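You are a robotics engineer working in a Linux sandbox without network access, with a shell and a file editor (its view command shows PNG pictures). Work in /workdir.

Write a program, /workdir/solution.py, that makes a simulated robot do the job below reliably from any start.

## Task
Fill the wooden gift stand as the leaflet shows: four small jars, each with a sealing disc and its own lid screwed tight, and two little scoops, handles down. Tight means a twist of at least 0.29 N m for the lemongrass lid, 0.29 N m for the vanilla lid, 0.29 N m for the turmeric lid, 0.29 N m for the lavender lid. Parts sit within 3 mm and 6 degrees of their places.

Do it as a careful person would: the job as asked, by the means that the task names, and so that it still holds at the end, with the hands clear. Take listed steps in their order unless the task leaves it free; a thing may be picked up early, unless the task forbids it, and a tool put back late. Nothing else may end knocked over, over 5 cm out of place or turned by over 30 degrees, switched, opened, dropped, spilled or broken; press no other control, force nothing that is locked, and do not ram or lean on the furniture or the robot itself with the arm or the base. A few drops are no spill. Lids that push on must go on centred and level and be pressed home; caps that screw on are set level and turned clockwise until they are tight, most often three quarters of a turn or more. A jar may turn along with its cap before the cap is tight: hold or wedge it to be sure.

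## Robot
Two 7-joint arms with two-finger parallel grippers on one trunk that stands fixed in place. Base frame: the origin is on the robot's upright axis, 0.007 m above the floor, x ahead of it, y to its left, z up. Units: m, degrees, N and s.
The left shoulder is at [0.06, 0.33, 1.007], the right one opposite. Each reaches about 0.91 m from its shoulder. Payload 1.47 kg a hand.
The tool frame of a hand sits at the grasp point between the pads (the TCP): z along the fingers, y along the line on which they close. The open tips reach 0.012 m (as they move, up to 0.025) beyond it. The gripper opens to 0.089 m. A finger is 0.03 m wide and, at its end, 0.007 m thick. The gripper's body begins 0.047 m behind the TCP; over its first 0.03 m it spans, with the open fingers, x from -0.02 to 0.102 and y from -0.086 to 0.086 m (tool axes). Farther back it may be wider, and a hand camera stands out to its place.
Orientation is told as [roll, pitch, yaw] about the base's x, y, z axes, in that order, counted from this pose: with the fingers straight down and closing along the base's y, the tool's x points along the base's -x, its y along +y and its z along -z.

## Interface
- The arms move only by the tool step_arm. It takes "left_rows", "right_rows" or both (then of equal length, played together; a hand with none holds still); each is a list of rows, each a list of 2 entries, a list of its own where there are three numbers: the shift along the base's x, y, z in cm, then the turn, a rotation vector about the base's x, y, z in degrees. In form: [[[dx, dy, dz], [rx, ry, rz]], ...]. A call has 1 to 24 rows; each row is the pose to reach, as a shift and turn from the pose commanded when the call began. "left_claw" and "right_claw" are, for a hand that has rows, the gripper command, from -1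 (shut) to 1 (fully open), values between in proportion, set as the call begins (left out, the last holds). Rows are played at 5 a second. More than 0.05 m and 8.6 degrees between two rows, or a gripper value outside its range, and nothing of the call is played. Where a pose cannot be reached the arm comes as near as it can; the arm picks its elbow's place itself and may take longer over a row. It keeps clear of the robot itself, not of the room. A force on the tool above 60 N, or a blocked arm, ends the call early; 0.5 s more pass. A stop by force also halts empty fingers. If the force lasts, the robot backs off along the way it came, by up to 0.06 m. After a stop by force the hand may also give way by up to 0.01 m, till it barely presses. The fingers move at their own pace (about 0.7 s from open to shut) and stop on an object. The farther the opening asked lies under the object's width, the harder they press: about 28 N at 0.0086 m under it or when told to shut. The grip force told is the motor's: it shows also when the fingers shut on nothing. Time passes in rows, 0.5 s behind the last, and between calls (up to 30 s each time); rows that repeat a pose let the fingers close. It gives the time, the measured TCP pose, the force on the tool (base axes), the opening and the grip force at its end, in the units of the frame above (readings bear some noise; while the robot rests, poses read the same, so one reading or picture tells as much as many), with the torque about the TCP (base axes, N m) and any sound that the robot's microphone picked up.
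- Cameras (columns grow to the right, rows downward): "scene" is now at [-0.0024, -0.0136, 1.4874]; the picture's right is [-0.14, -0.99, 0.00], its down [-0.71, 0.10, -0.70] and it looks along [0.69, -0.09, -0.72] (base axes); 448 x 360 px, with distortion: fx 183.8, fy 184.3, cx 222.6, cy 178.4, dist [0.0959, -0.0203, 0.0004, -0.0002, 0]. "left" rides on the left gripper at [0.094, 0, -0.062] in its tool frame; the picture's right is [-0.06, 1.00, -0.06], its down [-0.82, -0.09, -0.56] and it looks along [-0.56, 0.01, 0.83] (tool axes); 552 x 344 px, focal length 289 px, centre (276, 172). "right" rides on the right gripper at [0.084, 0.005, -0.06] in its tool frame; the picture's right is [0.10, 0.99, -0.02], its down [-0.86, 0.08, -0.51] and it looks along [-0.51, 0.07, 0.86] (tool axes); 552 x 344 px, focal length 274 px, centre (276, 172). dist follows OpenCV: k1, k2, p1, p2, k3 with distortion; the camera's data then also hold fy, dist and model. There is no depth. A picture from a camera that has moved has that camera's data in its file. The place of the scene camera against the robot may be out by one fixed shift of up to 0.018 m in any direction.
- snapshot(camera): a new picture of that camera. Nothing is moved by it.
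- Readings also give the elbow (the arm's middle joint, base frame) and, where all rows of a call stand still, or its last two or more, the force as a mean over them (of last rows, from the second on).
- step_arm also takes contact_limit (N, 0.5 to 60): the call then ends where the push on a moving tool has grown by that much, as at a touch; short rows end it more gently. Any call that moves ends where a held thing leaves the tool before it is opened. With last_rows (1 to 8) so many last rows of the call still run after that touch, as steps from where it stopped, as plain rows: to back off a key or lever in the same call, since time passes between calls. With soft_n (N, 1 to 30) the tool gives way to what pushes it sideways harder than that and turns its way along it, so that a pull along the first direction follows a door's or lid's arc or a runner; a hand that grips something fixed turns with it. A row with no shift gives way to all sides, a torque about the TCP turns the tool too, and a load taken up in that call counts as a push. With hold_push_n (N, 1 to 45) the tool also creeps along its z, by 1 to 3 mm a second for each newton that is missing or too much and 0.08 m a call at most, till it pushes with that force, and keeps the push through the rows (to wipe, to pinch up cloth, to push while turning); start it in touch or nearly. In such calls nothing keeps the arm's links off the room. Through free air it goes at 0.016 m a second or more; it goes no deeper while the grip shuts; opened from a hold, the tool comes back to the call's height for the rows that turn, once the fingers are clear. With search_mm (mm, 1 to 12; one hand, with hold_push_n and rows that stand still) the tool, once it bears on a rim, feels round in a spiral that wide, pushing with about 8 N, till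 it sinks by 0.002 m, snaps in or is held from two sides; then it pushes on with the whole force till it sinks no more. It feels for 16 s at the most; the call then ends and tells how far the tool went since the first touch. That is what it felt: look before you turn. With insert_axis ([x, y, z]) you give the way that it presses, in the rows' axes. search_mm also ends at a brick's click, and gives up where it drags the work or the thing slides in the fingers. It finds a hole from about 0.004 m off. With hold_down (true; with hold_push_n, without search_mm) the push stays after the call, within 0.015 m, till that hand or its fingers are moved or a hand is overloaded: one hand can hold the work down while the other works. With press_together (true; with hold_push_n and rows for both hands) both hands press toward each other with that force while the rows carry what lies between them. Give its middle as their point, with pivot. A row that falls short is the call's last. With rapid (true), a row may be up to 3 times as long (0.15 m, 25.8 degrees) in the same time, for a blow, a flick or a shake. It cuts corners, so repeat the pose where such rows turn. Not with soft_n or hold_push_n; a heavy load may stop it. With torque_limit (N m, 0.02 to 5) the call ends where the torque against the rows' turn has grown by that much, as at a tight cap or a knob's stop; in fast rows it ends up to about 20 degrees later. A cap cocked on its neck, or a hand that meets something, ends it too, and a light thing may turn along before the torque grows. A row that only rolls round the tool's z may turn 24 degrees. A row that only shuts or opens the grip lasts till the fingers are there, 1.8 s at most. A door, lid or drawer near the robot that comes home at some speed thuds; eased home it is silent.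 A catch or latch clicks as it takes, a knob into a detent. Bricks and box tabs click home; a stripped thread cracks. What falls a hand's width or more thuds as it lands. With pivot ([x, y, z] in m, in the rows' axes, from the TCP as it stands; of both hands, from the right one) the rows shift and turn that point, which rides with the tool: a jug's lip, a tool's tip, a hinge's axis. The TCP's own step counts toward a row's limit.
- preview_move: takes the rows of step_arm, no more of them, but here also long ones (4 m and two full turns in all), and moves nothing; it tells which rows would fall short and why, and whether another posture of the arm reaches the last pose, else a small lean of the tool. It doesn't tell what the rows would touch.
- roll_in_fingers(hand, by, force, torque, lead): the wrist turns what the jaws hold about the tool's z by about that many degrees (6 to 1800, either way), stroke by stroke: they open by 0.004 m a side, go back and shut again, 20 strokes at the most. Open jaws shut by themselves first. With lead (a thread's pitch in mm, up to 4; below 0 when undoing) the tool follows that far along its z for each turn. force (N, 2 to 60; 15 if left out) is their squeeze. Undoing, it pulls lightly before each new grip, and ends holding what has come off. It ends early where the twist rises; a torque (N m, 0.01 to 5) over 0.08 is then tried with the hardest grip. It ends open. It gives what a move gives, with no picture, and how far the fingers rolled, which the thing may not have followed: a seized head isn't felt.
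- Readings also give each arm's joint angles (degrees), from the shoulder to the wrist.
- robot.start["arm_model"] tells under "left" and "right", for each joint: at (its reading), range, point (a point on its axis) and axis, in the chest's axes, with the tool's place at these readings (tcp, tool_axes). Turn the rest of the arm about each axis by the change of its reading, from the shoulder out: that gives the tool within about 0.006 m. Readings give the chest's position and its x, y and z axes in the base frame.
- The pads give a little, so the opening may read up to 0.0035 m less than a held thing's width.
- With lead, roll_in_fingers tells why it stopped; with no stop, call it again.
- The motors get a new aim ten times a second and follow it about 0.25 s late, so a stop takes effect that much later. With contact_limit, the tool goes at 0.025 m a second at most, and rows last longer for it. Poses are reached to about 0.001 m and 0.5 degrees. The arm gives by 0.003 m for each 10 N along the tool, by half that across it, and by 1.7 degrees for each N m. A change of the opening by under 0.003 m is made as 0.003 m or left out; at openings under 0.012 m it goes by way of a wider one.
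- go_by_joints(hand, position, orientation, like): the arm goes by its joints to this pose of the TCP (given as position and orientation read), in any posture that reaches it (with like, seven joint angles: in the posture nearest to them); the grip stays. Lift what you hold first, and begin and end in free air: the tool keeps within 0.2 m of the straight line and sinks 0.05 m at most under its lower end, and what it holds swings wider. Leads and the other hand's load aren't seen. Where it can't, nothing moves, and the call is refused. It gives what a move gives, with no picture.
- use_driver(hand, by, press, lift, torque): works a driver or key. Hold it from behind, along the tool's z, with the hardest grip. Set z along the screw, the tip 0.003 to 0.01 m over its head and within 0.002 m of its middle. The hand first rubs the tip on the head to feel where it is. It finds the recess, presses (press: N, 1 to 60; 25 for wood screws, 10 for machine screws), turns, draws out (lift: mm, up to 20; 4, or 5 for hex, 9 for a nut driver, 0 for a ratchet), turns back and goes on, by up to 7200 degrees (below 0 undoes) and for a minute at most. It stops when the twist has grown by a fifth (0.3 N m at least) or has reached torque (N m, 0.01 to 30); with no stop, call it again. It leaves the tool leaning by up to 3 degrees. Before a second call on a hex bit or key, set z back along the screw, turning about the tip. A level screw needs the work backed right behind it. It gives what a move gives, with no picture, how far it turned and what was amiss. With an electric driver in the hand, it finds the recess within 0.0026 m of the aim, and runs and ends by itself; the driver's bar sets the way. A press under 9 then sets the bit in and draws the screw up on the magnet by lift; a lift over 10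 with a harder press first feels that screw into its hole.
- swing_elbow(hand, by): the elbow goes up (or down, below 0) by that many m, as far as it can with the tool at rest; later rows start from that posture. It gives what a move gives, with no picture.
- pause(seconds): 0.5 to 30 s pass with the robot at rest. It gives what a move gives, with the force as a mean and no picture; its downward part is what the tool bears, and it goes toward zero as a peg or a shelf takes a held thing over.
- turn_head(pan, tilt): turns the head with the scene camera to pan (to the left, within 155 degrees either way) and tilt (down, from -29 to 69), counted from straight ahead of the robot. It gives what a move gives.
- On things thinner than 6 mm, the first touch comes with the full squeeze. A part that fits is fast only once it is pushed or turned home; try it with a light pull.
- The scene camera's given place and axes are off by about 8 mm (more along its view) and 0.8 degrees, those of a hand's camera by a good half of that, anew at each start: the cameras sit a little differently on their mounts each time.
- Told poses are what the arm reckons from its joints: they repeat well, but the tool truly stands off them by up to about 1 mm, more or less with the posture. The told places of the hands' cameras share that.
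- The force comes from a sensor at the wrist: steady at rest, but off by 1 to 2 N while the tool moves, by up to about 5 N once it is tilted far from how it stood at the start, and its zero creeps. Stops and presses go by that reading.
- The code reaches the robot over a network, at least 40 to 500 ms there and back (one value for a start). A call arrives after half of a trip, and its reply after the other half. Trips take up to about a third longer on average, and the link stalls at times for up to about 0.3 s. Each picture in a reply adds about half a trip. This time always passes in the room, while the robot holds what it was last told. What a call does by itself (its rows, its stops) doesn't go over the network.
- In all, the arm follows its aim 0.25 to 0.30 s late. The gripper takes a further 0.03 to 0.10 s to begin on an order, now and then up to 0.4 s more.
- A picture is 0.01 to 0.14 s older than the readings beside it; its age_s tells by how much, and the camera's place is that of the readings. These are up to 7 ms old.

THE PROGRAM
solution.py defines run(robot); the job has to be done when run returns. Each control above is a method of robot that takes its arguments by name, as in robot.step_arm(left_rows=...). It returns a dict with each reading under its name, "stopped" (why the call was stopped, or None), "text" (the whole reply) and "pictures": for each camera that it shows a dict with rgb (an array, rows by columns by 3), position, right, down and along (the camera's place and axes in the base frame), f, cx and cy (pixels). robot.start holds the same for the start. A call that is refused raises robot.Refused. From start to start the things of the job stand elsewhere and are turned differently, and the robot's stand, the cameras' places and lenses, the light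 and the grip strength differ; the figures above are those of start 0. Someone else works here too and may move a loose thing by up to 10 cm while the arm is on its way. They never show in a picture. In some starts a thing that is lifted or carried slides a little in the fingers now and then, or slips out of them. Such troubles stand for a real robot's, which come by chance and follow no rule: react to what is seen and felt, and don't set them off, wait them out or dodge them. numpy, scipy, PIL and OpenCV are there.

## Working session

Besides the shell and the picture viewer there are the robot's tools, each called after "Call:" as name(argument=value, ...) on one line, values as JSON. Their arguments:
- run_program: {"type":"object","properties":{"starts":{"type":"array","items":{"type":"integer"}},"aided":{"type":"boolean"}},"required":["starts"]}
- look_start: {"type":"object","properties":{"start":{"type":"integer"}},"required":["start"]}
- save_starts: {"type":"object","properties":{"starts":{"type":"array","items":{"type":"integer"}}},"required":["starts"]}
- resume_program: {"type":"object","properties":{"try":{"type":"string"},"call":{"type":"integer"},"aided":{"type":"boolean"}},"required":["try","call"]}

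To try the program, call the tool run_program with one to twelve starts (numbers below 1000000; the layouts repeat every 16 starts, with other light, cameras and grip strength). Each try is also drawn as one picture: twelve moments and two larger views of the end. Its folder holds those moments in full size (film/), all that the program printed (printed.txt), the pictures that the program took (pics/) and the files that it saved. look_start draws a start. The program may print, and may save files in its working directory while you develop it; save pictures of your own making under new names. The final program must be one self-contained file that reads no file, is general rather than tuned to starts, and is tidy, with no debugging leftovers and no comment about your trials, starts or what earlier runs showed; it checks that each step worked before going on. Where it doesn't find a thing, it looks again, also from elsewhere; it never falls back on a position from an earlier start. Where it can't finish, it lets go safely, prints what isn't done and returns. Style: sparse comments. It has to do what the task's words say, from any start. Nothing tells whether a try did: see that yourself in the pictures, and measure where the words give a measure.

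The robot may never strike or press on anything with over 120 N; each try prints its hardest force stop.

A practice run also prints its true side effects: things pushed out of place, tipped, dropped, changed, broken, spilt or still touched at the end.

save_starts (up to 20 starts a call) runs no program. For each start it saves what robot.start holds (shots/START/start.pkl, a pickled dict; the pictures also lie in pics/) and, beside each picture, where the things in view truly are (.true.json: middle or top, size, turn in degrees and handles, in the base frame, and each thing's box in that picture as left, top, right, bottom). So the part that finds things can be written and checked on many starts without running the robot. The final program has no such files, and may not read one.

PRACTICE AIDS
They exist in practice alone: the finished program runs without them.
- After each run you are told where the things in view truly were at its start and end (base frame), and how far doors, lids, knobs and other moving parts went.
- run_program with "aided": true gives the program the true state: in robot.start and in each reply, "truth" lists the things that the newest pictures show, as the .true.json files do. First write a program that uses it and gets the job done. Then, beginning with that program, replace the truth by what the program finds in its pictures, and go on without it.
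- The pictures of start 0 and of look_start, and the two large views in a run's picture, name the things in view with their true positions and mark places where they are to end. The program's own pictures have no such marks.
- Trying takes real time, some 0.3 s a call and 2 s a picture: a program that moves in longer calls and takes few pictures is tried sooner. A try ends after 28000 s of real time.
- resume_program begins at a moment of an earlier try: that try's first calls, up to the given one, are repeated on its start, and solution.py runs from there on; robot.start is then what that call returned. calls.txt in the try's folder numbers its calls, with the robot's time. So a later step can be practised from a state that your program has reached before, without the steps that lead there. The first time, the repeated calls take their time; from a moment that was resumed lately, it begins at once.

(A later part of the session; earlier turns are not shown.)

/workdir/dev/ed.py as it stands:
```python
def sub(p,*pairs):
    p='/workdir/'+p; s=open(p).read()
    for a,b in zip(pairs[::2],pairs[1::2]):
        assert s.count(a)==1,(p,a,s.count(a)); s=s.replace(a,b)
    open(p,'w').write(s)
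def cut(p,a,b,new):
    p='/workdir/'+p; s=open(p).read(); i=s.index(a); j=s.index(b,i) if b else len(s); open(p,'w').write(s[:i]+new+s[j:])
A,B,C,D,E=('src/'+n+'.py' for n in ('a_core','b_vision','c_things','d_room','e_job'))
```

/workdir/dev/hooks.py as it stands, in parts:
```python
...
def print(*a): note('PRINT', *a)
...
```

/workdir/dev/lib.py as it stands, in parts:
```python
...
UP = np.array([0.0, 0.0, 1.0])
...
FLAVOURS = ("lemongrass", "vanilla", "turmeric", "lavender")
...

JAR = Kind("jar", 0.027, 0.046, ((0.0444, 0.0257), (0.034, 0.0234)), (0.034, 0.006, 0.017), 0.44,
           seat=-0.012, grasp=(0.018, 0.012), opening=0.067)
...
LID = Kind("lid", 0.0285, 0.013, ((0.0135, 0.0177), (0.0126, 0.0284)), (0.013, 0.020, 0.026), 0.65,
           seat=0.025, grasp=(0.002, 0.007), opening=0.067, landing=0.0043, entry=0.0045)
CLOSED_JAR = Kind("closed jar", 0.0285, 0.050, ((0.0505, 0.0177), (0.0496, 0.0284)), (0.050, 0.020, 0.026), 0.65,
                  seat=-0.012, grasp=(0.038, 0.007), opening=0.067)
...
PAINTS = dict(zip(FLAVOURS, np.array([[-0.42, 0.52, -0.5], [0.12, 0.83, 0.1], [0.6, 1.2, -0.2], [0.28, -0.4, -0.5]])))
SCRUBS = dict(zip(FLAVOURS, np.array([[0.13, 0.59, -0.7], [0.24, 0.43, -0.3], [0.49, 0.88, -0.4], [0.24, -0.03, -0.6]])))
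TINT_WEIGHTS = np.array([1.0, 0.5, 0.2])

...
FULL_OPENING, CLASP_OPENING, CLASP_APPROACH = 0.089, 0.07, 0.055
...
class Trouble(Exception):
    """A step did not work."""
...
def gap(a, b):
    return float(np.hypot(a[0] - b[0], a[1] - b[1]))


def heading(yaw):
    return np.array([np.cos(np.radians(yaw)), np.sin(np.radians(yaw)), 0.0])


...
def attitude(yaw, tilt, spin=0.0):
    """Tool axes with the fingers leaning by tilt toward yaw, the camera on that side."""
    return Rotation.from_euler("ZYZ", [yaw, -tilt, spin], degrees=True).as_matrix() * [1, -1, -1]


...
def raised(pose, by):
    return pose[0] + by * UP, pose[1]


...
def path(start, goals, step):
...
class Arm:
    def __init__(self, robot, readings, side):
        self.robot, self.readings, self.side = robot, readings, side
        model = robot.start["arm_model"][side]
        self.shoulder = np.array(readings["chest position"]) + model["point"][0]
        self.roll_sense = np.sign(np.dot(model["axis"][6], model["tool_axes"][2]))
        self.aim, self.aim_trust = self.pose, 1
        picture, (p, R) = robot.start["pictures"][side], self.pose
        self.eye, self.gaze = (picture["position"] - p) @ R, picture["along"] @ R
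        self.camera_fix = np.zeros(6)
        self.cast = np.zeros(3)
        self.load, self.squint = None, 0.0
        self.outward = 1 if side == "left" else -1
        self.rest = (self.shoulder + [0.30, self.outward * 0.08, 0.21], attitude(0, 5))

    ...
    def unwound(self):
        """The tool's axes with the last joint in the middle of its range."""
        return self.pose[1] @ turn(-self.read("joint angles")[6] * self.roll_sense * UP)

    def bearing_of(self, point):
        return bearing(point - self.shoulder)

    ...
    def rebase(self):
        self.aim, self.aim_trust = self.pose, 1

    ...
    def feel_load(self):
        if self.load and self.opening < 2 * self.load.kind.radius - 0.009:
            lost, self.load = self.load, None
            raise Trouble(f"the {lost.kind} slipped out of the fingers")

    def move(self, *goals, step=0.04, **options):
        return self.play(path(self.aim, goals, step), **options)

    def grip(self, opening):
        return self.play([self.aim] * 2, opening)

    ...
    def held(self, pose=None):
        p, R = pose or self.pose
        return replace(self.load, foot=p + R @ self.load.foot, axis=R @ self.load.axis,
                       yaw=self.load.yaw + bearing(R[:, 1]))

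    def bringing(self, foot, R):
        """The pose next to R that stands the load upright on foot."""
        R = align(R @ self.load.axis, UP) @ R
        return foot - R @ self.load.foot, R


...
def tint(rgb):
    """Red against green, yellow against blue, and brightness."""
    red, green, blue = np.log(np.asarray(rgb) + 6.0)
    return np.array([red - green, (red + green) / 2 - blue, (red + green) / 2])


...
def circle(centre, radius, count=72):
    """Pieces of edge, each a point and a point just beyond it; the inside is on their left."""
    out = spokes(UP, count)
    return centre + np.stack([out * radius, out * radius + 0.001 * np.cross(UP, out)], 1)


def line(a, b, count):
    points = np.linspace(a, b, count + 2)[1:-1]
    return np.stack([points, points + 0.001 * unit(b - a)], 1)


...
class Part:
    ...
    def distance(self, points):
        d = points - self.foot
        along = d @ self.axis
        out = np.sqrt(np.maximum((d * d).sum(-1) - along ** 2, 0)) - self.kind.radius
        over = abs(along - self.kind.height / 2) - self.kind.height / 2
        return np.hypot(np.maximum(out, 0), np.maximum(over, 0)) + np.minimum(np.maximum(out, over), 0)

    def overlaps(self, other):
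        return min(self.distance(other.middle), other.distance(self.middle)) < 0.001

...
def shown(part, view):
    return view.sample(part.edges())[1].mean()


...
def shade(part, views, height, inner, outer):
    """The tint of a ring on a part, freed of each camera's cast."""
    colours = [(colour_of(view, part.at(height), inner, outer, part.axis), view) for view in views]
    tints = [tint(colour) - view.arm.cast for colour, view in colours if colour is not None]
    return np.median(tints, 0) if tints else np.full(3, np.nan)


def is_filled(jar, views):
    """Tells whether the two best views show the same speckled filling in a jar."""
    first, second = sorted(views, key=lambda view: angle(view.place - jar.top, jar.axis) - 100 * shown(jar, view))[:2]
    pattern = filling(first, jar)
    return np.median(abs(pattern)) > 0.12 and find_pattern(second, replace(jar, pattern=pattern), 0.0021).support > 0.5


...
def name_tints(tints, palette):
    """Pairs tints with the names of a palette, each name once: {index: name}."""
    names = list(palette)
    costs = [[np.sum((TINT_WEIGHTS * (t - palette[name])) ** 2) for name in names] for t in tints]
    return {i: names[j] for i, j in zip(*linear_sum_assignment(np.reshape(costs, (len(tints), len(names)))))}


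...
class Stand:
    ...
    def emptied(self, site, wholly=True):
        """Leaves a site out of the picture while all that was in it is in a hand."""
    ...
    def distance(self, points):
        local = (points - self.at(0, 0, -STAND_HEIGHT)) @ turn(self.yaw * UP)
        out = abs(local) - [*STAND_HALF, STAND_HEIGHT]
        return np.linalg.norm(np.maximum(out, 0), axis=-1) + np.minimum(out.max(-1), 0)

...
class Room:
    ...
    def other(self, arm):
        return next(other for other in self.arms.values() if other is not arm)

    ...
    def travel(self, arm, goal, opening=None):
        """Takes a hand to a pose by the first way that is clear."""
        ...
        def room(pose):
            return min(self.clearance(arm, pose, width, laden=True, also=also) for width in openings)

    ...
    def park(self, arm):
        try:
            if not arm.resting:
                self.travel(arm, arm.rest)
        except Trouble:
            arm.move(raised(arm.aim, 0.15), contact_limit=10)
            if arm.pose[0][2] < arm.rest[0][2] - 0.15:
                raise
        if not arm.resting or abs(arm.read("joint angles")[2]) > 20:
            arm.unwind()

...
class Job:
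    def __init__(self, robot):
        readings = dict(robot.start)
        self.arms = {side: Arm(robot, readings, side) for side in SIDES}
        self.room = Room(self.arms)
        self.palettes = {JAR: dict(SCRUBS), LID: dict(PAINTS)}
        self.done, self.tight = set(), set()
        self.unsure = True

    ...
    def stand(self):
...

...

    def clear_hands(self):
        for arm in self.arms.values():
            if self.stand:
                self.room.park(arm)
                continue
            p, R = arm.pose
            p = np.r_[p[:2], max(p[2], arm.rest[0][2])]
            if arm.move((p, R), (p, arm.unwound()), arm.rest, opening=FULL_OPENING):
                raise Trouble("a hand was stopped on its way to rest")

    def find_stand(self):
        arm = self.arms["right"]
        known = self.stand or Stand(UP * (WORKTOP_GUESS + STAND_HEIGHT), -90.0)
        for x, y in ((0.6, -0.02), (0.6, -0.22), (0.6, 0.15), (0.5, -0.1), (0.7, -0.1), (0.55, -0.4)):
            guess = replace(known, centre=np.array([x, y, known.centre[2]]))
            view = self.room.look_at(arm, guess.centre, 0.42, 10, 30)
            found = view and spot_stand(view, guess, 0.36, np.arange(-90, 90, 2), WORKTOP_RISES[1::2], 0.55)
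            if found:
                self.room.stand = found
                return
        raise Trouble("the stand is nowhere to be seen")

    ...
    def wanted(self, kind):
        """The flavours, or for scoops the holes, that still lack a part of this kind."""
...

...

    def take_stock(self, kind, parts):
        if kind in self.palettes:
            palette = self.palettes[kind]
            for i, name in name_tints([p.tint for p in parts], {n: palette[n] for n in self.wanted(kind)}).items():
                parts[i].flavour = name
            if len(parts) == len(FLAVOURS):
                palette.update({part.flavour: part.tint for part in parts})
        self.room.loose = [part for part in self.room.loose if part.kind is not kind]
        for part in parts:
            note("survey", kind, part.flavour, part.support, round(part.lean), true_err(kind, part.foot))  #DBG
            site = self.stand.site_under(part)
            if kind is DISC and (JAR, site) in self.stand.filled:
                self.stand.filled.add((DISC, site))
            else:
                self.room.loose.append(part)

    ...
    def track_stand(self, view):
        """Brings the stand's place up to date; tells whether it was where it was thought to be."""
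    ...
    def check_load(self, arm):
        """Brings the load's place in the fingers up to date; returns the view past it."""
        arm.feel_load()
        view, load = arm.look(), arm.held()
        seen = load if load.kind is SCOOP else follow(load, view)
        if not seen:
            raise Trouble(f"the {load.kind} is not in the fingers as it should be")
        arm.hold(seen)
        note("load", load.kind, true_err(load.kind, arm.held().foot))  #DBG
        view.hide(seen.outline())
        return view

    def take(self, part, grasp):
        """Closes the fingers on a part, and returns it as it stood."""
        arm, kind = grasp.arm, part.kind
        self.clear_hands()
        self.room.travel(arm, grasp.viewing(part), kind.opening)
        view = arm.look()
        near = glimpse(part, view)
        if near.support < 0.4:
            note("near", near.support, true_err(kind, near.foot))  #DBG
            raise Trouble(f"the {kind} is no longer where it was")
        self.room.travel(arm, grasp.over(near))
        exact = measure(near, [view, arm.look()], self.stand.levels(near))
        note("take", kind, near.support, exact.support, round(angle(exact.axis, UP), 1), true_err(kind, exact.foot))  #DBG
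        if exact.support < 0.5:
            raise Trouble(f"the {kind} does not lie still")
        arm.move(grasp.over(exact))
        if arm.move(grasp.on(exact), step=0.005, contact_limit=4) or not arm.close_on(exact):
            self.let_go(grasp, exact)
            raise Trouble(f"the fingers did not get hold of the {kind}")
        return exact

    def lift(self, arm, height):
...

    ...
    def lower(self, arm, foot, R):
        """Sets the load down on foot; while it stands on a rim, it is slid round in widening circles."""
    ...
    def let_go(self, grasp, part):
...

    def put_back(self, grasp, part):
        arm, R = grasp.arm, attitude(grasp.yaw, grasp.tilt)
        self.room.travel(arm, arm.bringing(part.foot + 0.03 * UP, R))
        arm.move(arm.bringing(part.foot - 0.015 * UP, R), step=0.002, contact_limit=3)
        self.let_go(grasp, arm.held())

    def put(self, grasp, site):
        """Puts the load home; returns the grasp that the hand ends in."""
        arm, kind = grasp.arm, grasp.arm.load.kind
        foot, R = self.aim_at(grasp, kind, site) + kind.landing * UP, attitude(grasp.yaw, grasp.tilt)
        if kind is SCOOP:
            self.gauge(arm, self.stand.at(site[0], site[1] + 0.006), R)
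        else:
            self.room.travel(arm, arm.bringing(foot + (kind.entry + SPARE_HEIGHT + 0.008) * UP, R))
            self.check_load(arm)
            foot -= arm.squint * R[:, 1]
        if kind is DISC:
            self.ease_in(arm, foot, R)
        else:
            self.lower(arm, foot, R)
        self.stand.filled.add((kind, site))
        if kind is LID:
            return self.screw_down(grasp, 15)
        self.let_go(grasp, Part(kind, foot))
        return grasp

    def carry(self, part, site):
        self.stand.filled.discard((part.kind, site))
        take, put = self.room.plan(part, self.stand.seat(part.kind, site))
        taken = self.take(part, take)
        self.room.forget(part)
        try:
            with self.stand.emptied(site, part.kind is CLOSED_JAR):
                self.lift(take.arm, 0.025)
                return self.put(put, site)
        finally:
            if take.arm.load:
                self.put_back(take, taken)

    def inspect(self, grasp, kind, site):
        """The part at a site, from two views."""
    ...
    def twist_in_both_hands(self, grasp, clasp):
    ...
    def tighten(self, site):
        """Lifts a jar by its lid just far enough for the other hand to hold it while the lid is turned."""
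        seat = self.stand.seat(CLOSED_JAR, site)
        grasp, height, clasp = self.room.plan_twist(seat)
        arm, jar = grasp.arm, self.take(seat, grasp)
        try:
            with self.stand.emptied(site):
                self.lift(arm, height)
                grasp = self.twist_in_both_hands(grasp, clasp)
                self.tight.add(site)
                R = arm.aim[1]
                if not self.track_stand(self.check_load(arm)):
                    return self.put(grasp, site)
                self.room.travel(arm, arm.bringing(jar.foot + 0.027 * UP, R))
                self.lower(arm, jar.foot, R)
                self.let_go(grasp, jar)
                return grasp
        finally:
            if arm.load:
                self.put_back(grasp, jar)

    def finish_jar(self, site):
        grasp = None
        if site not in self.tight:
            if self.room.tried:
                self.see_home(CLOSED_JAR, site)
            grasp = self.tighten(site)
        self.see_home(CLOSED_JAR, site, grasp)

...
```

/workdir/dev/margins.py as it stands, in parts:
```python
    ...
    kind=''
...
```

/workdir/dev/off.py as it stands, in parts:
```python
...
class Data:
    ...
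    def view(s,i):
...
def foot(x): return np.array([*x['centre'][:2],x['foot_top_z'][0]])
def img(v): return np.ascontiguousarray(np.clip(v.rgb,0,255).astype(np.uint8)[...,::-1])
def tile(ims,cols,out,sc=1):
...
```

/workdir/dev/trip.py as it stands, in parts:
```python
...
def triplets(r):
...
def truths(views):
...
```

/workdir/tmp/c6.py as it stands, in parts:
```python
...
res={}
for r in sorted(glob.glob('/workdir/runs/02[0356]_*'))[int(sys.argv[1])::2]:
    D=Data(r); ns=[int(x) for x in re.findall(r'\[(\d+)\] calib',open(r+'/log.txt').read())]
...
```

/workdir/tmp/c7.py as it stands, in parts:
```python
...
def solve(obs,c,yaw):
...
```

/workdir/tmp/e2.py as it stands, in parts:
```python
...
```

```bash
cd /workdir; awk '{n=$1+0; if ($1 ~ /^\[/) n=substr($1,2)+0} (n>=1870 && n<=1879) || (n>=770 && n<=774)' runs/026_start53/mycalls.txt | grep -v PRINT | cut -c1-330; tail -3 runs/026_start53/log.txt | cut -c1-200
```

```text
770 1483.8 r  [3, 5] [0.5815, -0.0889, 0.9751] [-0.2, 20.3, -130.1] F[0.0, 0.5, 1.2] T-0.06 w0.0568/27.3 q[0, 8, 23, 112, 9, 42, -33] vender lid [0.583, -0.088, 0.952] y-169 t0 row 3 (right hand): the force on the tool changed by as much as was asked; the  
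[770] lower 3.6000 2.5000 ERR [-0.2  0.8  2.1] t0 lave
771 1485.8 r  [6] [0.5812, -0.0888, 0.9948] [0.2, 20.0, -130.0] F[-0.5, 0.6, -0.9] T-0.06 w0.0568/27.0 q[0, 7, 23, 110, 8, 45, -32] vender lid [0.583, -0.088, 0.972] y-169 t1  
772 snap right #240
[772] follow 0.7639 [-0.3 -0.2 -0.3] 0.7500 [-0.1 -0.2 -0.3] 0.8000
[772] load lid ERR [-0.7  0.4  2.5] t1 lave
773 1490.2 r  [16] [0.6764, -0.2996, 0.977] [-0.1, 20.8, 160.2] F[-2.2, -0.2, 12.1] T-0.01 w0.0568/28.1 q[0, 15, 6, 103, -15, 44, 34] vender lid [0.679, -0.301, 0.954] y121 t0  
[773] TROUBLE lavender lid the hand fell short of its goal
[773] == lavender lid
774 1496.7 r  [24] [0.3809, -0.4017, 1.2065] [0.3, 5.4, 178.4] F[-0.7, 0.7, -0.8] T-0.03 w0.0568/27.5 q[-6, -27, -4, 104, -2, 98, -9] vender lid [0.378, -0.402, 1.184] y138 t15  
1870 3655.3 l  [3, 6] [0.6762, -0.0958, 0.9761] [0.1, 18.8, -179.9] F[0.2, -0.5, 1.3] T0.07 w0.0568/27.5 q[42, 52, -9, 44, -4, 69, 38] rmeric lid [0.674, -0.096, 0.961] y-30 t172 row 3 (left hand): the force on the tool changed by as much as was asked; the c 
[1870] lower 2.4000 5.4000 ERR [2.9 0.2 1. ] t172 turm
1871 3660.4 l  [22] [0.6756, -0.096, 0.9757] [-0.2, 18.8, 179.9] F[0.0, -0.3, 3.4] T0.05 w0.0568/27.5 q[42, 52, -10, 43, -4, 70, 38] rmeric lid [0.674, -0.096, 0.961] y-30 t172  
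1872 3661.9 l  [3, 6] [0.6751, -0.0963, 0.9757] [0.0, 18.8, 179.9] F[-0.1, -0.8, 1.2] T0.07 w0.0568/28.1 q[42, 52, -9, 44, -4, 69, 38] rmeric lid [0.674, -0.097, 0.961] y-30 t172 row 4 (left hand): the force on the tool changed by as much as was asked; the c 
[1872] lower 3.0000 5.0000 ERR [1.8 0.7 1.6] t172 turm
1873 3667.0 l  [22] [0.676, -0.0953, 0.9758] [0.1, 18.3, 179.9] F[-0.2, -0.7, 3.4] T0.08 w0.0568/27.6 q[42, 53, -9, 43, -4, 70, 38] rmeric lid [0.674, -0.095, 0.96] y-30 t172  
1874 3668.4 l  [3, 6] [0.6761, -0.0955, 0.9758] [0.0, 18.3, 179.9] F[-0.1, -1.1, 0.8] T0.09 w0.0568/27.7 q[42, 53, -9, 42, -4, 71, 38] rmeric lid [0.674, -0.096, 0.96] y-30 t173 row 3 (left hand): the force on the tool changed by as much as was asked; the c 
[1874] lower 3.6000 5.1000 ERR [2.6 0.5 0.7] t173 turm
1875 3670.3 l  [6] [0.6762, -0.0955, 0.9954] [0.0, 18.3, 179.9] F[0.2, -0.9, 0.0] T0.08 w0.0568/27.7 q[41, 56, -9, 34, -4, 76, 37] rmeric lid [0.674, -0.096, 0.98] y-30 t172  
1876 snap left #664
[1876] follow 0.4722 [-0.   1.1  1.5] 0.4792 [0.2 0.9 1.8] 2.9000
[1876] load lid ERR [2.7 0.5 1.8] t172 turm
[1876] TROUBLE vanilla lid there is no clear way for the hand
[1876] == right scoop
1877 3672.2 l  [10, 5] [0.6741, -0.0954, 1.0076] [0.0, 18.3, 179.9] F[0.1, -0.7, 0.1] T0.06 w0.0568/27.6 q[40, 63, -9, 18, -3, 84, 37] rmeric lid [0.673, -0.096, 0.992] y-30 t172  
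[1877] TROUBLE right scoop there is no clear way for the hand
[1877] == right scoop
1878 3673.2 l  [10, 5] [0.674, -0.0945, 1.0111] [0.0, 18.3, 179.9] F[0.4, -1.2, 0.0] T0.09 w0.0568/27.2 q[40, 62, -9, 20, -3, 84, 36] rmeric lid [0.672, -0.095, 0.996] y-30 t172  
[1878] TROUBLE right scoop there is no clear way for the hand
[1878] == left scoop
1879 3674.2 l  [10, 5] [0.6729, -0.094, 1.0151] [0.0, 18.4, 179.9] F[0.1, -0.4, 0.1] T0.06 w0.0568/27.6 q[40, 62, -9, 19, -3, 84, 36] rmeric lid [0.671, -0.094, 1.0] y-30 t172  
[1879] TROUBLE left scoop there is no clear way for the hand
[1879] == left scoop
[1889] PRINT clearing the hands: there is no clear way for the hand
[1889] PRINT Not done: turmeric lid, tightening the turmeric lid, lemongrass disc, lemongrass lid, tightening the lemongrass lid, lavender disc, lavender lid, tightening the lavender lid, vanilla lid,
[1889] END real 5190 cpu 1588 pics 665
```

```bash
cd /workdir && cat > tmp/e4.py <<'E'
import sys; sys.path.insert(0,'/workdir/dev')
from e2 import *
from lib import SCRUBS,PAINTS,TINT_WEIGHTS as W,FLAVOURS
for k,pal in (('jar',SCRUBS),('lid',PAINTS)):
    first={}; own=[];other=[];pown=[];pother=[];fal=[];pf=[]; T={f:[] for f in FLAVOURS}
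    for r in sorted(R,key=lambda r:r['n']):
        if r['kind']!=k or r['support']<(.5 if k=='jar' else .72): continue
        if r['cls']=='true' and r['tilt']<45:
            f=next(f for f in FLAVOURS if f in r['name']); t=r['tint']; T[f].append(t)
            d={g:np.linalg.norm(W*(t-pal[g])) for g in FLAVOURS}; pown.append(d.pop(f)); pother.append(min(d.values())-pown[-1])
            p=first.setdefault(r['run'],{})
            if len(p)==4:
                d={g:np.linalg.norm(W*(t-p[g])) for g in FLAVOURS}; own.append(d.pop(f)); other.append(min(d.values())-own[-1])
            p.setdefault(f,t)
        elif r['cls']=='false' and len(first.get(r['run'],()))==4: fal.append(min(np.linalg.norm(W*(r['tint']-t)) for t in first[r['run']].values()))
    for n,a in (('prior own',pown),('prior margin',pother),('learned own',own),('learned margin',other),('false',fal)):
        if a: print(k,n,len(a),np.round(np.percentile(a,[0,3,50,97,100]),3).tolist())
    for f in FLAVOURS: print('  ',f,pal[f],np.mean(T[f],0),np.std(T[f],0))
E
cd tmp; python3 e4.py; cd ..; python3 dev/margins.py runs/026_start{32,35,40,49,52,55,58,60,61,63} | grep -E "under|track|follow|inspect|refound|survey"
```

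```text
jar prior own 380 [0.02, 0.031, 0.142, 0.294, 0.318]
jar prior margin 380 [-0.23, -0.204, 0.083, 0.3, 0.337]
jar learned own 288 [0.007, 0.012, 0.135, 0.233, 0.319]
jar learned margin 288 [-0.147, -0.08, 0.082, 0.314, 0.393]
jar false 12 [0.141, 0.151, 0.223, 0.269, 0.272]
   lemongrass [ 0.13  0.59 -0.7 ] [ 0.04  0.47 -0.37] [0.06 0.11 0.14]
   vanilla [ 0.24  0.43 -0.3 ] [ 0.15  0.33 -0.15] [0.07 0.08 0.16]
   turmeric [ 0.49  0.88 -0.4 ] [ 0.42  0.74 -0.32] [0.08 0.23 0.15]
   lavender [ 0.24 -0.03 -0.6 ] [ 0.16 -0.08 -0.5 ] [0.08 0.07 0.14]
lid prior own 334 [0.022, 0.035, 0.105, 0.348, 0.775]
lid prior margin 334 [-0.03, 0.121, 0.467, 0.637, 0.646]
lid learned own 241 [0.001, 0.003, 0.027, 0.169, 0.225]
lid learned margin 241 [0.121, 0.188, 0.514, 0.77, 0.924]
   lemongrass [-0.42  0.52 -0.5 ] [-0.46  0.44 -0.38] [0.07 0.09 0.09]
   vanilla [0.12 0.83 0.1 ] [0.09 0.88 0.18] [0.06 0.16 0.11]
   turmeric [ 0.6  1.2 -0.2] [ 0.53  1.24 -0.08] [0.08 0.4  0.11]
   lavender [ 0.28 -0.4  -0.5 ] [ 0.29 -0.45 -0.41] [0.06 0.1  0.13]
follow closed   n 112 med 0.79 5% 0.56 low 0.53@61[688] 0.54@61[622] 0.54@61[690]
follow disc     n 122 med 0.61 5% 0.28 low 0.15@40[195] 0.17@58[222] 0.22@60[223]
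follow jar      n 125 med 0.79 5% 0.66 low 0.58@58[140] 0.62@58[138] 0.62@55[139]
follow lid      n 117 med 0.75 5% 0.42 low 0.40@60[297] 0.41@60[344] 0.42@58[489]
inspect closed  n  38 med 0.93 5% 0.85 low 0.83@61[640] 0.85@58[594] 0.86@61[712]
inspect disc    n  38 med 0.94 5% 0.78 low 0.76@60[232] 0.78@52[208] 0.84@55[177]
inspect jar     n  40 med 0.74 5% 0.63 low 0.61@52[153] 0.63@60[180] 0.63@61[151]
inspect lid     n  37 med 0.92 5% 0.87 low 0.84@58[476] 0.87@32[420] 0.87@49[391]
inspect scoop   n  21 med 0.94 5% 0.72 low 0.56@63[655] 0.72@63[678] 0.77@49[603]
refound         n  32 med 0.97 5% 0.74 low 0.71@58[268] 0.74@58[252] 0.75@58[316]
survey disc     n  99 med 0.98 5% 0.85 low 0.81@58[423] 0.84@58[322] 0.85@58[370]
survey jar      n  57 med 0.78 5% 0.56 low 0.45@35[131] 0.56@60[112] 0.56@60[112]
survey lid      n 154 med 0.97 5% 0.87 low 0.67@61[265] 0.68@61[54] 0.68@61[377]
survey scoop    n  84 med 0.95 5% 0.83 low 0.69@32[59] 0.79@49[61] 0.81@35[191]
track           n 353 med 0.96 5% 0.73 low 0.57@58[138] 0.65@58[200] 0.65@40[510]
under for disc  n  40 med 0.94 5% 0.64 low 0.49@58[164] 0.53@58[189] 0.64@58[222]
under for lid   n  37 med 1.00 5% 0.64 low 0.62@40[510] 0.64@58[489] 0.65@40[420]
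```

```bash
cd /workdir/tmp && cat > e5.py <<'E'
from e2 import *
for run in ('025_start34','025_start40'):
  for f in ('lemongrass','vanilla'):
    print(run,f)
    for r in sorted(R,key=lambda r:r['n']):
        if r['run']==run and r['kind']=='jar' and r['cls']=='true' and f in r['name'] and r['how']=='spot': print('  ',r['n'],r['rel'],r['nv'],r['tint'])
E
python3 e5.py; cat > e6.py <<'E'
import sys; sys.path.insert(0,'/workdir/dev')
from trip import *
ims=[img(v[1]) for D,side,c,v in triplets('/workdir/runs/025_start34') if side=='left']
tile([ims[k] for k in (0,1,3,5,6,7)],3,'/workdir/tmp/a.png',.8)
E
python3 e6.py
```

```text
025_start34 lemongrass
   56 [-0.05  0.31  0.01] 3 [ 0.15  0.7  -0.31]
   302 [ 0.04  0.04 -0.  ] 3 [ 0.04  0.38 -0.27]
   308 [ 0.04  0.04 -0.  ] 3 [ 0.04  0.42 -0.26]
   314 [0.05 0.04 0.01] 3 [-0.08  0.29 -0.34]
   332 [0.05 0.04 0.01] 3 [-0.03  0.5  -0.43]
   338 [ 0.05  0.04 -0.  ] 3 [ 0.    0.52 -0.44]
025_start34 vanilla
   56 [-0.06  0.22  0.01] 3 [ 0.26  0.46 -0.43]
   308 [ 0.04 -0.05 -0.  ] 3 [0.11 0.26 0.05]
   314 [ 0.03 -0.05  0.  ] 3 [0.09 0.22 0.11]
   332 [ 0.04 -0.05 -0.  ] 3 [0.11 0.26 0.01]
   338 [ 0.04 -0.05  0.01] 3 [0.11 0.28 0.1 ]
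025_start40 lemongrass
   55 [0.05 0.32 0.01] 3 [ 0.13  0.44 -0.26]
025_start40 vanilla
   55 [-0.06  0.24  0.01] 3 [ 0.21  0.31 -0.14]
   143 [-0.11  0.27  0.  ] 3 [ 0.2   0.31 -0.18]
   149 [-0.11  0.27 -0.  ] 3 [ 0.19  0.32 -0.05]
   161 [-0.11  0.28  0.  ] 2 [ 0.21  0.31 -0.19]
   167 [-0.11  0.27  0.  ] 3 [ 0.2   0.31 -0.1 ]
   173 [-0.11  0.27  0.  ] 1 [0.18 0.31 0.06]
```

View /workdir/tmp/a.png

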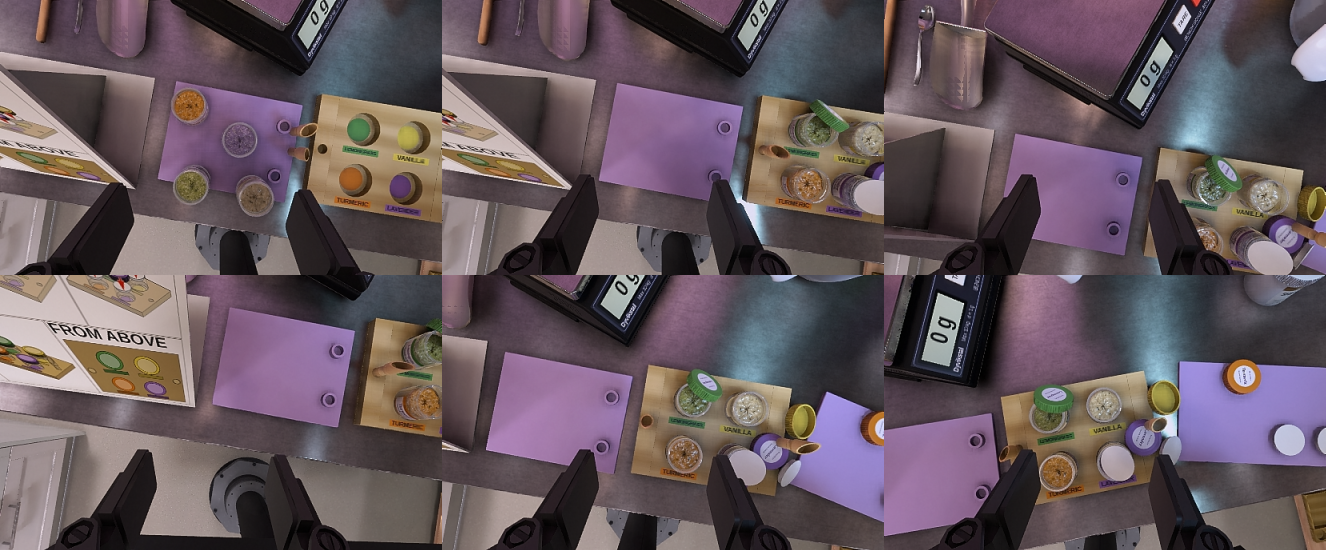

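```bash
cd /workdir/tmp && cat > e7.py <<'E'
import sys; sys.path.insert(0,'/workdir/dev')
from trip import *
out=[]
for r in sorted(glob.glob('/workdir/runs/02[0356]_*')+glob.glob('/workdir/runs/016_*'))[int(sys.argv[1])::2]:
  try:
    for k,(D,side,c,views) in enumerate(triplets(r)):
        if k>14: break
        kind=JAR if side=='left' else LID
        for x in truths(views):
            f=[f for f in FLAVOURS if f in x['name']]
            if f and x['name'].endswith(kind.name) and x.get('tilt',0)<3 and gap(x['centre'],c)<.25:
                p=Part(kind,foot(x))
                if sum(shown(p,v)>.8 for v in views)<1 or kind is JAR and not is_filled(p,views): continue
                out.append((r[-11:],views[0].n,kind.name,f[0],shade(p,views,*kind.coloured),D.stand.distance(p.foot)<0,views[0].arm.cast))
  except Exception as e: print(r,repr(e))
pickle.dump(out,open(f'e7_{sys.argv[1]}.pkl','wb'))
E
for k in 0 1; do OMP_NUM_THREADS=1 python3 e7.py $k & done; wait; cat > e8.py <<'E'
import pickle,numpy as np,cv2
np.set_printoptions(precision=2,suppress=True,linewidth=200)
R=sum((pickle.load(open(f'/workdir/tmp/e7_{k}.pkl','rb')) for k in (0,1)),[]); F=("lemongrass","vanilla","turmeric","lavender")
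ims=[]
for k,s in (('jar',520),('lid',260)):
    im=np.full((760,600,3),255,np.uint8); X=lambda t:(int(220+s*t[0]),int(590-s*t[1]))
    cv2.line(im,X((-1,0)),X((1,0)),(0,0,0)); cv2.line(im,X((0,-1)),X((0,3)),(0,0,0))
    for r in R:
        if r[2]==k: cv2.circle(im,X(r[4]),3,[(0,160,0),(0,190,220),(0,90,255),(200,0,140)][F.index(r[3])],1 if r[5] else -1)
    ims.append(im); print(k,len({r[0] for r in R}),[np.mean([r[4] for r in R if r[2]==k and r[3]==f and not r[5]],0) for f in F])
cv2.imwrite('/workdir/tmp/a.png',np.hstack(ims))
E
python3 e8.py
```

```text
jar 51 [array([ 0.14,  0.58, -0.51]), array([ 0.24,  0.41, -0.33]), array([ 0.5 ,  0.91, -0.43]), array([ 0.25, -0.06, -0.59])]
lid 51 [array([-0.47,  0.43, -0.38]), array([0.1 , 0.84, 0.17]), array([ 0.54,  1.24, -0.05]), array([ 0.27, -0.46, -0.38])]
```

View /workdir/tmp/a.png

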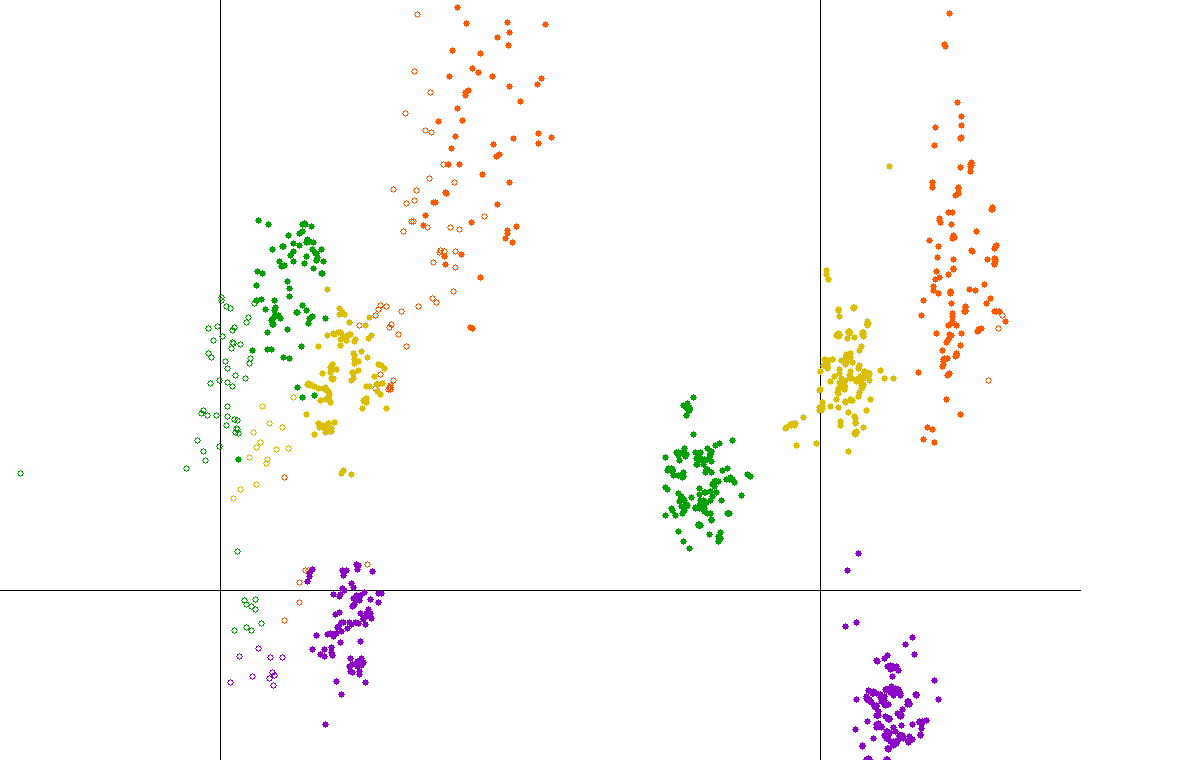

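```bash
cd /workdir/tmp && cat > e9.py <<'E'
from e8 import *
first={}
for r in sorted(R,key=lambda r:r[1]):
    if r[2]=='jar': first.setdefault(r[0],{}).setdefault(r[3],r[4])
d=np.array([p['vanilla']-p['lemongrass'] for p in first.values() if len(p)==4]); print(len(d),d.mean(0),d.std(0),d.min(0),d.max(0))
m=d.mean(0)
for name,w in (('now',m*np.array([1,.5,.2])**2),('lda',np.linalg.solve(np.cov(d.T),m)),('hue',np.array([1,-.35,0]))):
    s=d@w/(m@w); print(name,w/w[0],s.std().round(2),np.sort(s)[:4])
X=np.concatenate([(lambda a:a-a.mean(0))(np.array([r[4] for r in R if r[2]=='jar' and r[3]==f and not r[5]])) for f in F[:2]]); C=np.cov(X.T); w=np.linalg.solve(C,m); print(w/w[0],np.sqrt(m@w)); L=np.linalg.cholesky(np.linalg.inv(C)).T; print(L/L[0,0],L[0,0])
E
python3 e9.py | tail -n +3
```

```text
50 [ 0.1  -0.16  0.19] [0.02 0.04 0.11] [ 0.05 -0.27 -0.13] [ 0.15 -0.11  0.41]
now [ 1.   -0.4   0.07] 0.14 [0.68 0.69 0.74 0.76]
lda [ 1.   -0.49  0.11] 0.14 [0.69 0.72 0.75 0.76]
hue [ 1.   -0.35  0.  ] 0.15 [0.65 0.67 0.71 0.72]
[ 1.   -0.38  0.12] 4.247965567724467
[[ 1.   -0.13  0.04]
 [ 0.    0.46  0.01]
 [ 0.    0.    0.26]] 26.96146127619309
```

```bash
cd /workdir && awk '{n=$1+0; if ($1 ~ /^\[/) n=substr($1,2)+0} (n>=272 && n<=281) || (n>=301 && n<=305)' runs/026_start61/mycalls.txt | grep -vE "PRINT|survey|speckle| snap " | sed 's/q\[[^]]*\]//' | cut -c1-230; python3 - <<'E'
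import sys; sys.path.insert(0,'/workdir/dev')
from off import *
D=Data('runs/026_start61'); ims=[]
for n in (277,302):
    i=max(k for k,p in enumerate(D.d['pics']) if p['n']<=n); ims+=[img(D.view(i-1)),img(D.view(i))]
tile(ims,2,'tmp/a.png')
E
```

```text
[272] plan disc  right 15 -10 40 0.0000 0.6000 clear 12.5000
273 521.4 l  [9] [0.3591, 0.4102, 1.2172] [0.1, 5.2, 179.9] F[-0.4, 0.0, 0.1] T0.0 w0.0668/0.1    
274 523.8 r  [8, 0.348] [0.46, -0.3633, 0.9702] [0.0, 15.0, 169.9] F[0.2, 0.1, -0.1] T0.01 w0.0596/0.1    
276 525.7 r  [3] [0.5246, -0.3764, 0.9457] [-3.3, 20.0, 169.0] F[0.4, 0.2, -0.1] T-0.01 w0.0596/0.0  aling disc [0.527, -0.374, 0.906] y-106 t180  
[277] free 0.0625 3.6000 0.4000
[277] take disc 0.9444 0.9097 0.0000 ERR [-0.3  0.6 -8.2] t180 seal
278 528.0 r  [2] [0.5287, -0.3735, 0.9457] [0.0, 15.2, 169.9] F[0.2, 0.0, -0.1] T0.01 w0.0596/0.1  aling disc [0.527, -0.374, 0.906] y-106 t180  
279 530.0 r  [4, 6] [0.5297, -0.3734, 0.9255] [0.0, 15.2, 169.9] F[0.3, 0.0, 0.3] T0.0 w0.0596/0.4  aling disc [0.527, -0.374, 0.906] y-106 t180 row 6 (right hand): the force on the tool changed by as much as was asked; the  
280 531.1 r  [2, 0.348] [0.5298, -0.3733, 0.9255] [0.0, 15.3, 169.9] F[0.2, 0.0, 0.1] T0.0 w0.0596/0.0  aling disc [0.527, -0.374, 0.906] y-106 t180  
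281 532.7 r  [4] [0.53, -0.3732, 0.9457] [0.0, 15.3, 169.9] F[0.2, 0.2, -0.2] T0.0 w0.0596/0.0  aling disc [0.527, -0.374, 0.906] y-106 t180  
[281] TROUBLE vanilla disc the fingers did not get hold of the disc
[281] == vanilla disc
301 568.2 r  [4] [0.5194, -0.3855, 0.9437] [-16.0, 17.0, 124.9] F[0.6, 0.4, -0.3] T-0.02 w0.0596/0.0  aling disc [0.527, -0.374, 0.906] y-106 t180  
[302] free 0.0625 3.0000 1.4000
[302] take disc 0.7917 0.8889 0.0000 ERR [ 0.1  0.7 -8.2] t180 seal
303 570.8 r  [4] [0.5284, -0.3755, 0.947] [0.0, 20.0, 130.0] F[0.1, -0.4, 0.2] T0.02 w0.0596/0.0  aling disc [0.527, -0.374, 0.906] y-106 t180  
304 572.8 r  [4, 6] [0.5295, -0.375, 0.9257] [0.0, 19.9, 130.1] F[0.2, -0.2, 0.7] T0.02 w0.0596/0.0  aling disc [0.528, -0.374, 0.906] y-106 t180 row 6 (right hand): the force on the tool changed by as much as was asked; the  
305 574.0 r  [2, 0.348] [0.5295, -0.375, 0.9257] [0.0, 19.9, 130.1] F[0.1, -0.2, 0.3] T0.02 w0.0596/0.1  aling disc [0.528, -0.374, 0.906] y-106 t180  
```

View /workdir/tmp/a.png

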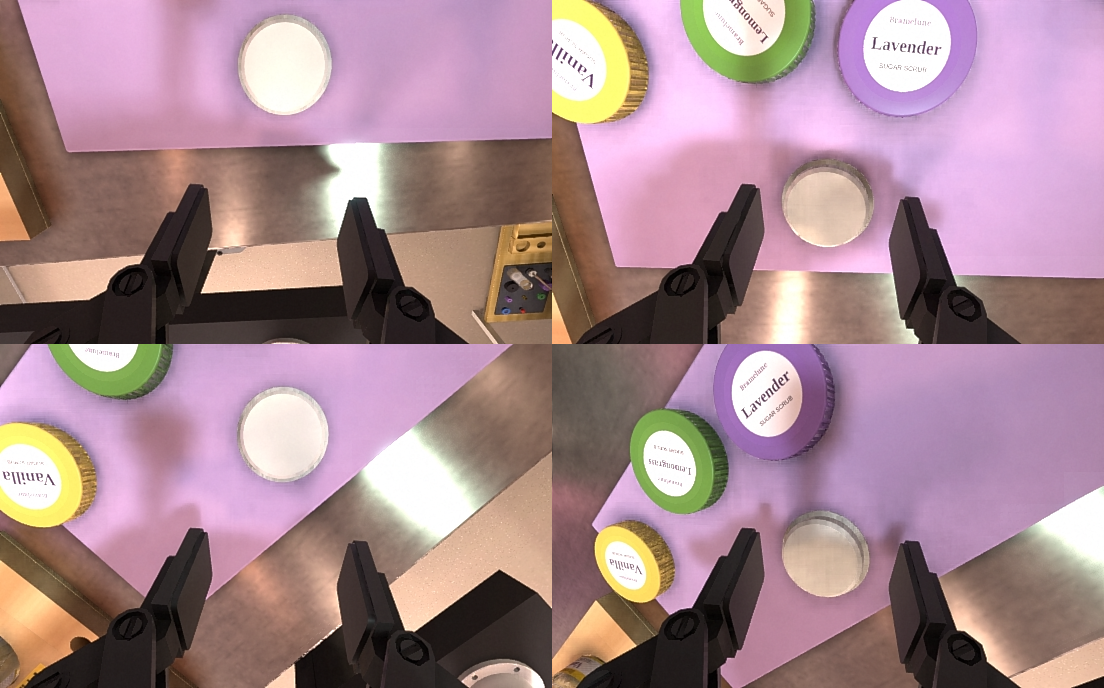

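```bash
cd /workdir && python3 - <<'E'
import sys; sys.path.insert(0,'dev')
from ed import *
sub(A,"(0.034, 0.006, 0.017), 0.44,","(0.034, 0.006, 0.017), 0.48,",
"TINT_WEIGHTS =","PALETTES = {JAR: SCRUBS, LID: PAINTS}\nTINT_WEIGHTS =",
"        self.load, self.squint = None, 0.0\n","        self.load, self.source, self.squint = None, None, 0.0\n")
sub(E,"        self.palettes = {JAR: dict(SCRUBS), LID: dict(PAINTS)}\n","")
cut(E,"    def take_stock(self","        self.room.loose = [part for part in self.room.loose if part.kind is not kind]",'''    def name_parts(self, kind, parts):
        """Parts that have stayed in place keep their flavour; the others get the one that suits their tint."""
        for old, part in product(self.room.loose, parts):
            if old.kind is kind and old.overlaps(part):
                part.flavour = old.flavour
        nameless = [part for part in parts if not part.flavour]
        left = {name: PALETTES[kind][name] for name in self.wanted(kind) if all(p.flavour != name for p in parts)}
        for i, name in name_tints([part.tint for part in nameless], left).items():
            nameless[i].flavour = name

    def take_stock(self, kind, parts):
        if kind in PALETTES:
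            self.name_parts(kind, parts)
''')
cut(E,"    def put_back(self","    def put(self",'''    def put_back(self, arm):
        """Sets down what a hand still holds, where it was taken from."""
        if not arm.load:
            return
        grasp, part = arm.source
        above = arm.bringing(part.foot + 0.05 * UP, attitude(grasp.yaw, grasp.tilt))
        try:
            self.room.travel(arm, above)
        except Trouble:
            arm.feel_load()
            arm.back_off()
            raise
        arm.move(raised(above, -0.065), step=0.002, contact_limit=3)
        self.let_go(grasp, arm.held())

''')
sub(E,'''            raise Trouble(f"the fingers did not get hold of the {kind}")
''','''            raise Trouble(f"the fingers did not get hold of the {kind}")
        arm.source = grasp, exact
''',
"        taken = self.take(part, take)\n","        self.take(part, take)\n",
'''        try:
            with self.stand.emptied(site, part.kind is CLOSED_JAR):
                self.lift(take.arm, 0.025)
                return self.put(put, site)
        finally:
            if take.arm.load:
                self.put_back(take, taken)
''','''        with self.stand.emptied(site, part.kind is CLOSED_JAR):
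            self.lift(take.arm, 0.025)
            return self.put(put, site)
''',
'''            if self.stand:
                self.room.park(arm)
''','''            if self.stand:
                self.room.park(arm)
''')
cut(E,"        try:\n            with self.stand.emptied(site):","    def finish_jar",'''        with self.stand.emptied(site):
            self.lift(arm, height)
            grasp = self.twist_in_both_hands(grasp, clasp)
            self.tight.add(site)
            R = arm.aim[1]
            if not self.track_stand(self.check_load(arm)):
                return self.put(grasp, site)
            self.room.travel(arm, arm.bringing(jar.foot + 0.027 * UP, R))
            self.lower(arm, jar.foot, R)
            self.let_go(grasp, jar)
            return grasp

''')
cut(E,"    def clear_hands(self","    def find_stand(self",'''    def clear_hands(self):
        for arm in sorted(self.arms.values(), key=lambda arm: arm.load is not None):
            if self.stand:
                self.put_back(arm)
                self.room.park(arm)
                continue
            p, R = arm.pose
            p = np.r_[p[:2], max(p[2], arm.rest[0][2])]
            if arm.move((p, R), (p, arm.unwound()), arm.rest, opening=FULL_OPENING):
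                raise Trouble("a hand was stopped on its way to rest")

''')
sub(E,"            arm.feel_load()\n            arm.back_off()","            arm.back_off()")
sub(A,'''    def grip(self, opening):''','''    def back_off(self):
        """Feels its way up and toward the shoulder."""
        p, R = raised(self.aim, 0.03)
        self.move((p, R), (p + 0.12 * UP - 0.08 * heading(self.bearing_of(p)), R), contact_limit=10)
        self.rebase()

    def grip(self, opening):''')
sub(D,"            arm.move(raised(arm.aim, 0.15), contact_limit=10)\n","            arm.back_off()\n")
E
grep -n "stopped in row" runs/026_start53/log.txt | tail -2; awk '$1==1877' runs/026_start53/mycalls.txt | cut -c150-; sed -n 1877,1878p runs/026_start53/calls.txt | cut -c1-200
```

```text
118:[190] STOP stopped in row 2 (right hand): the held thing left the tool; the commanded pose is now the measured one
119:[191] STOP stopped in row 1 (right hand): the held thing left the tool; the commanded pose is now the measured one
673, -0.096, 0.992] y-30 t172  
1877 3672.2 s step_arm
1878 3673.2 s step_arm
```

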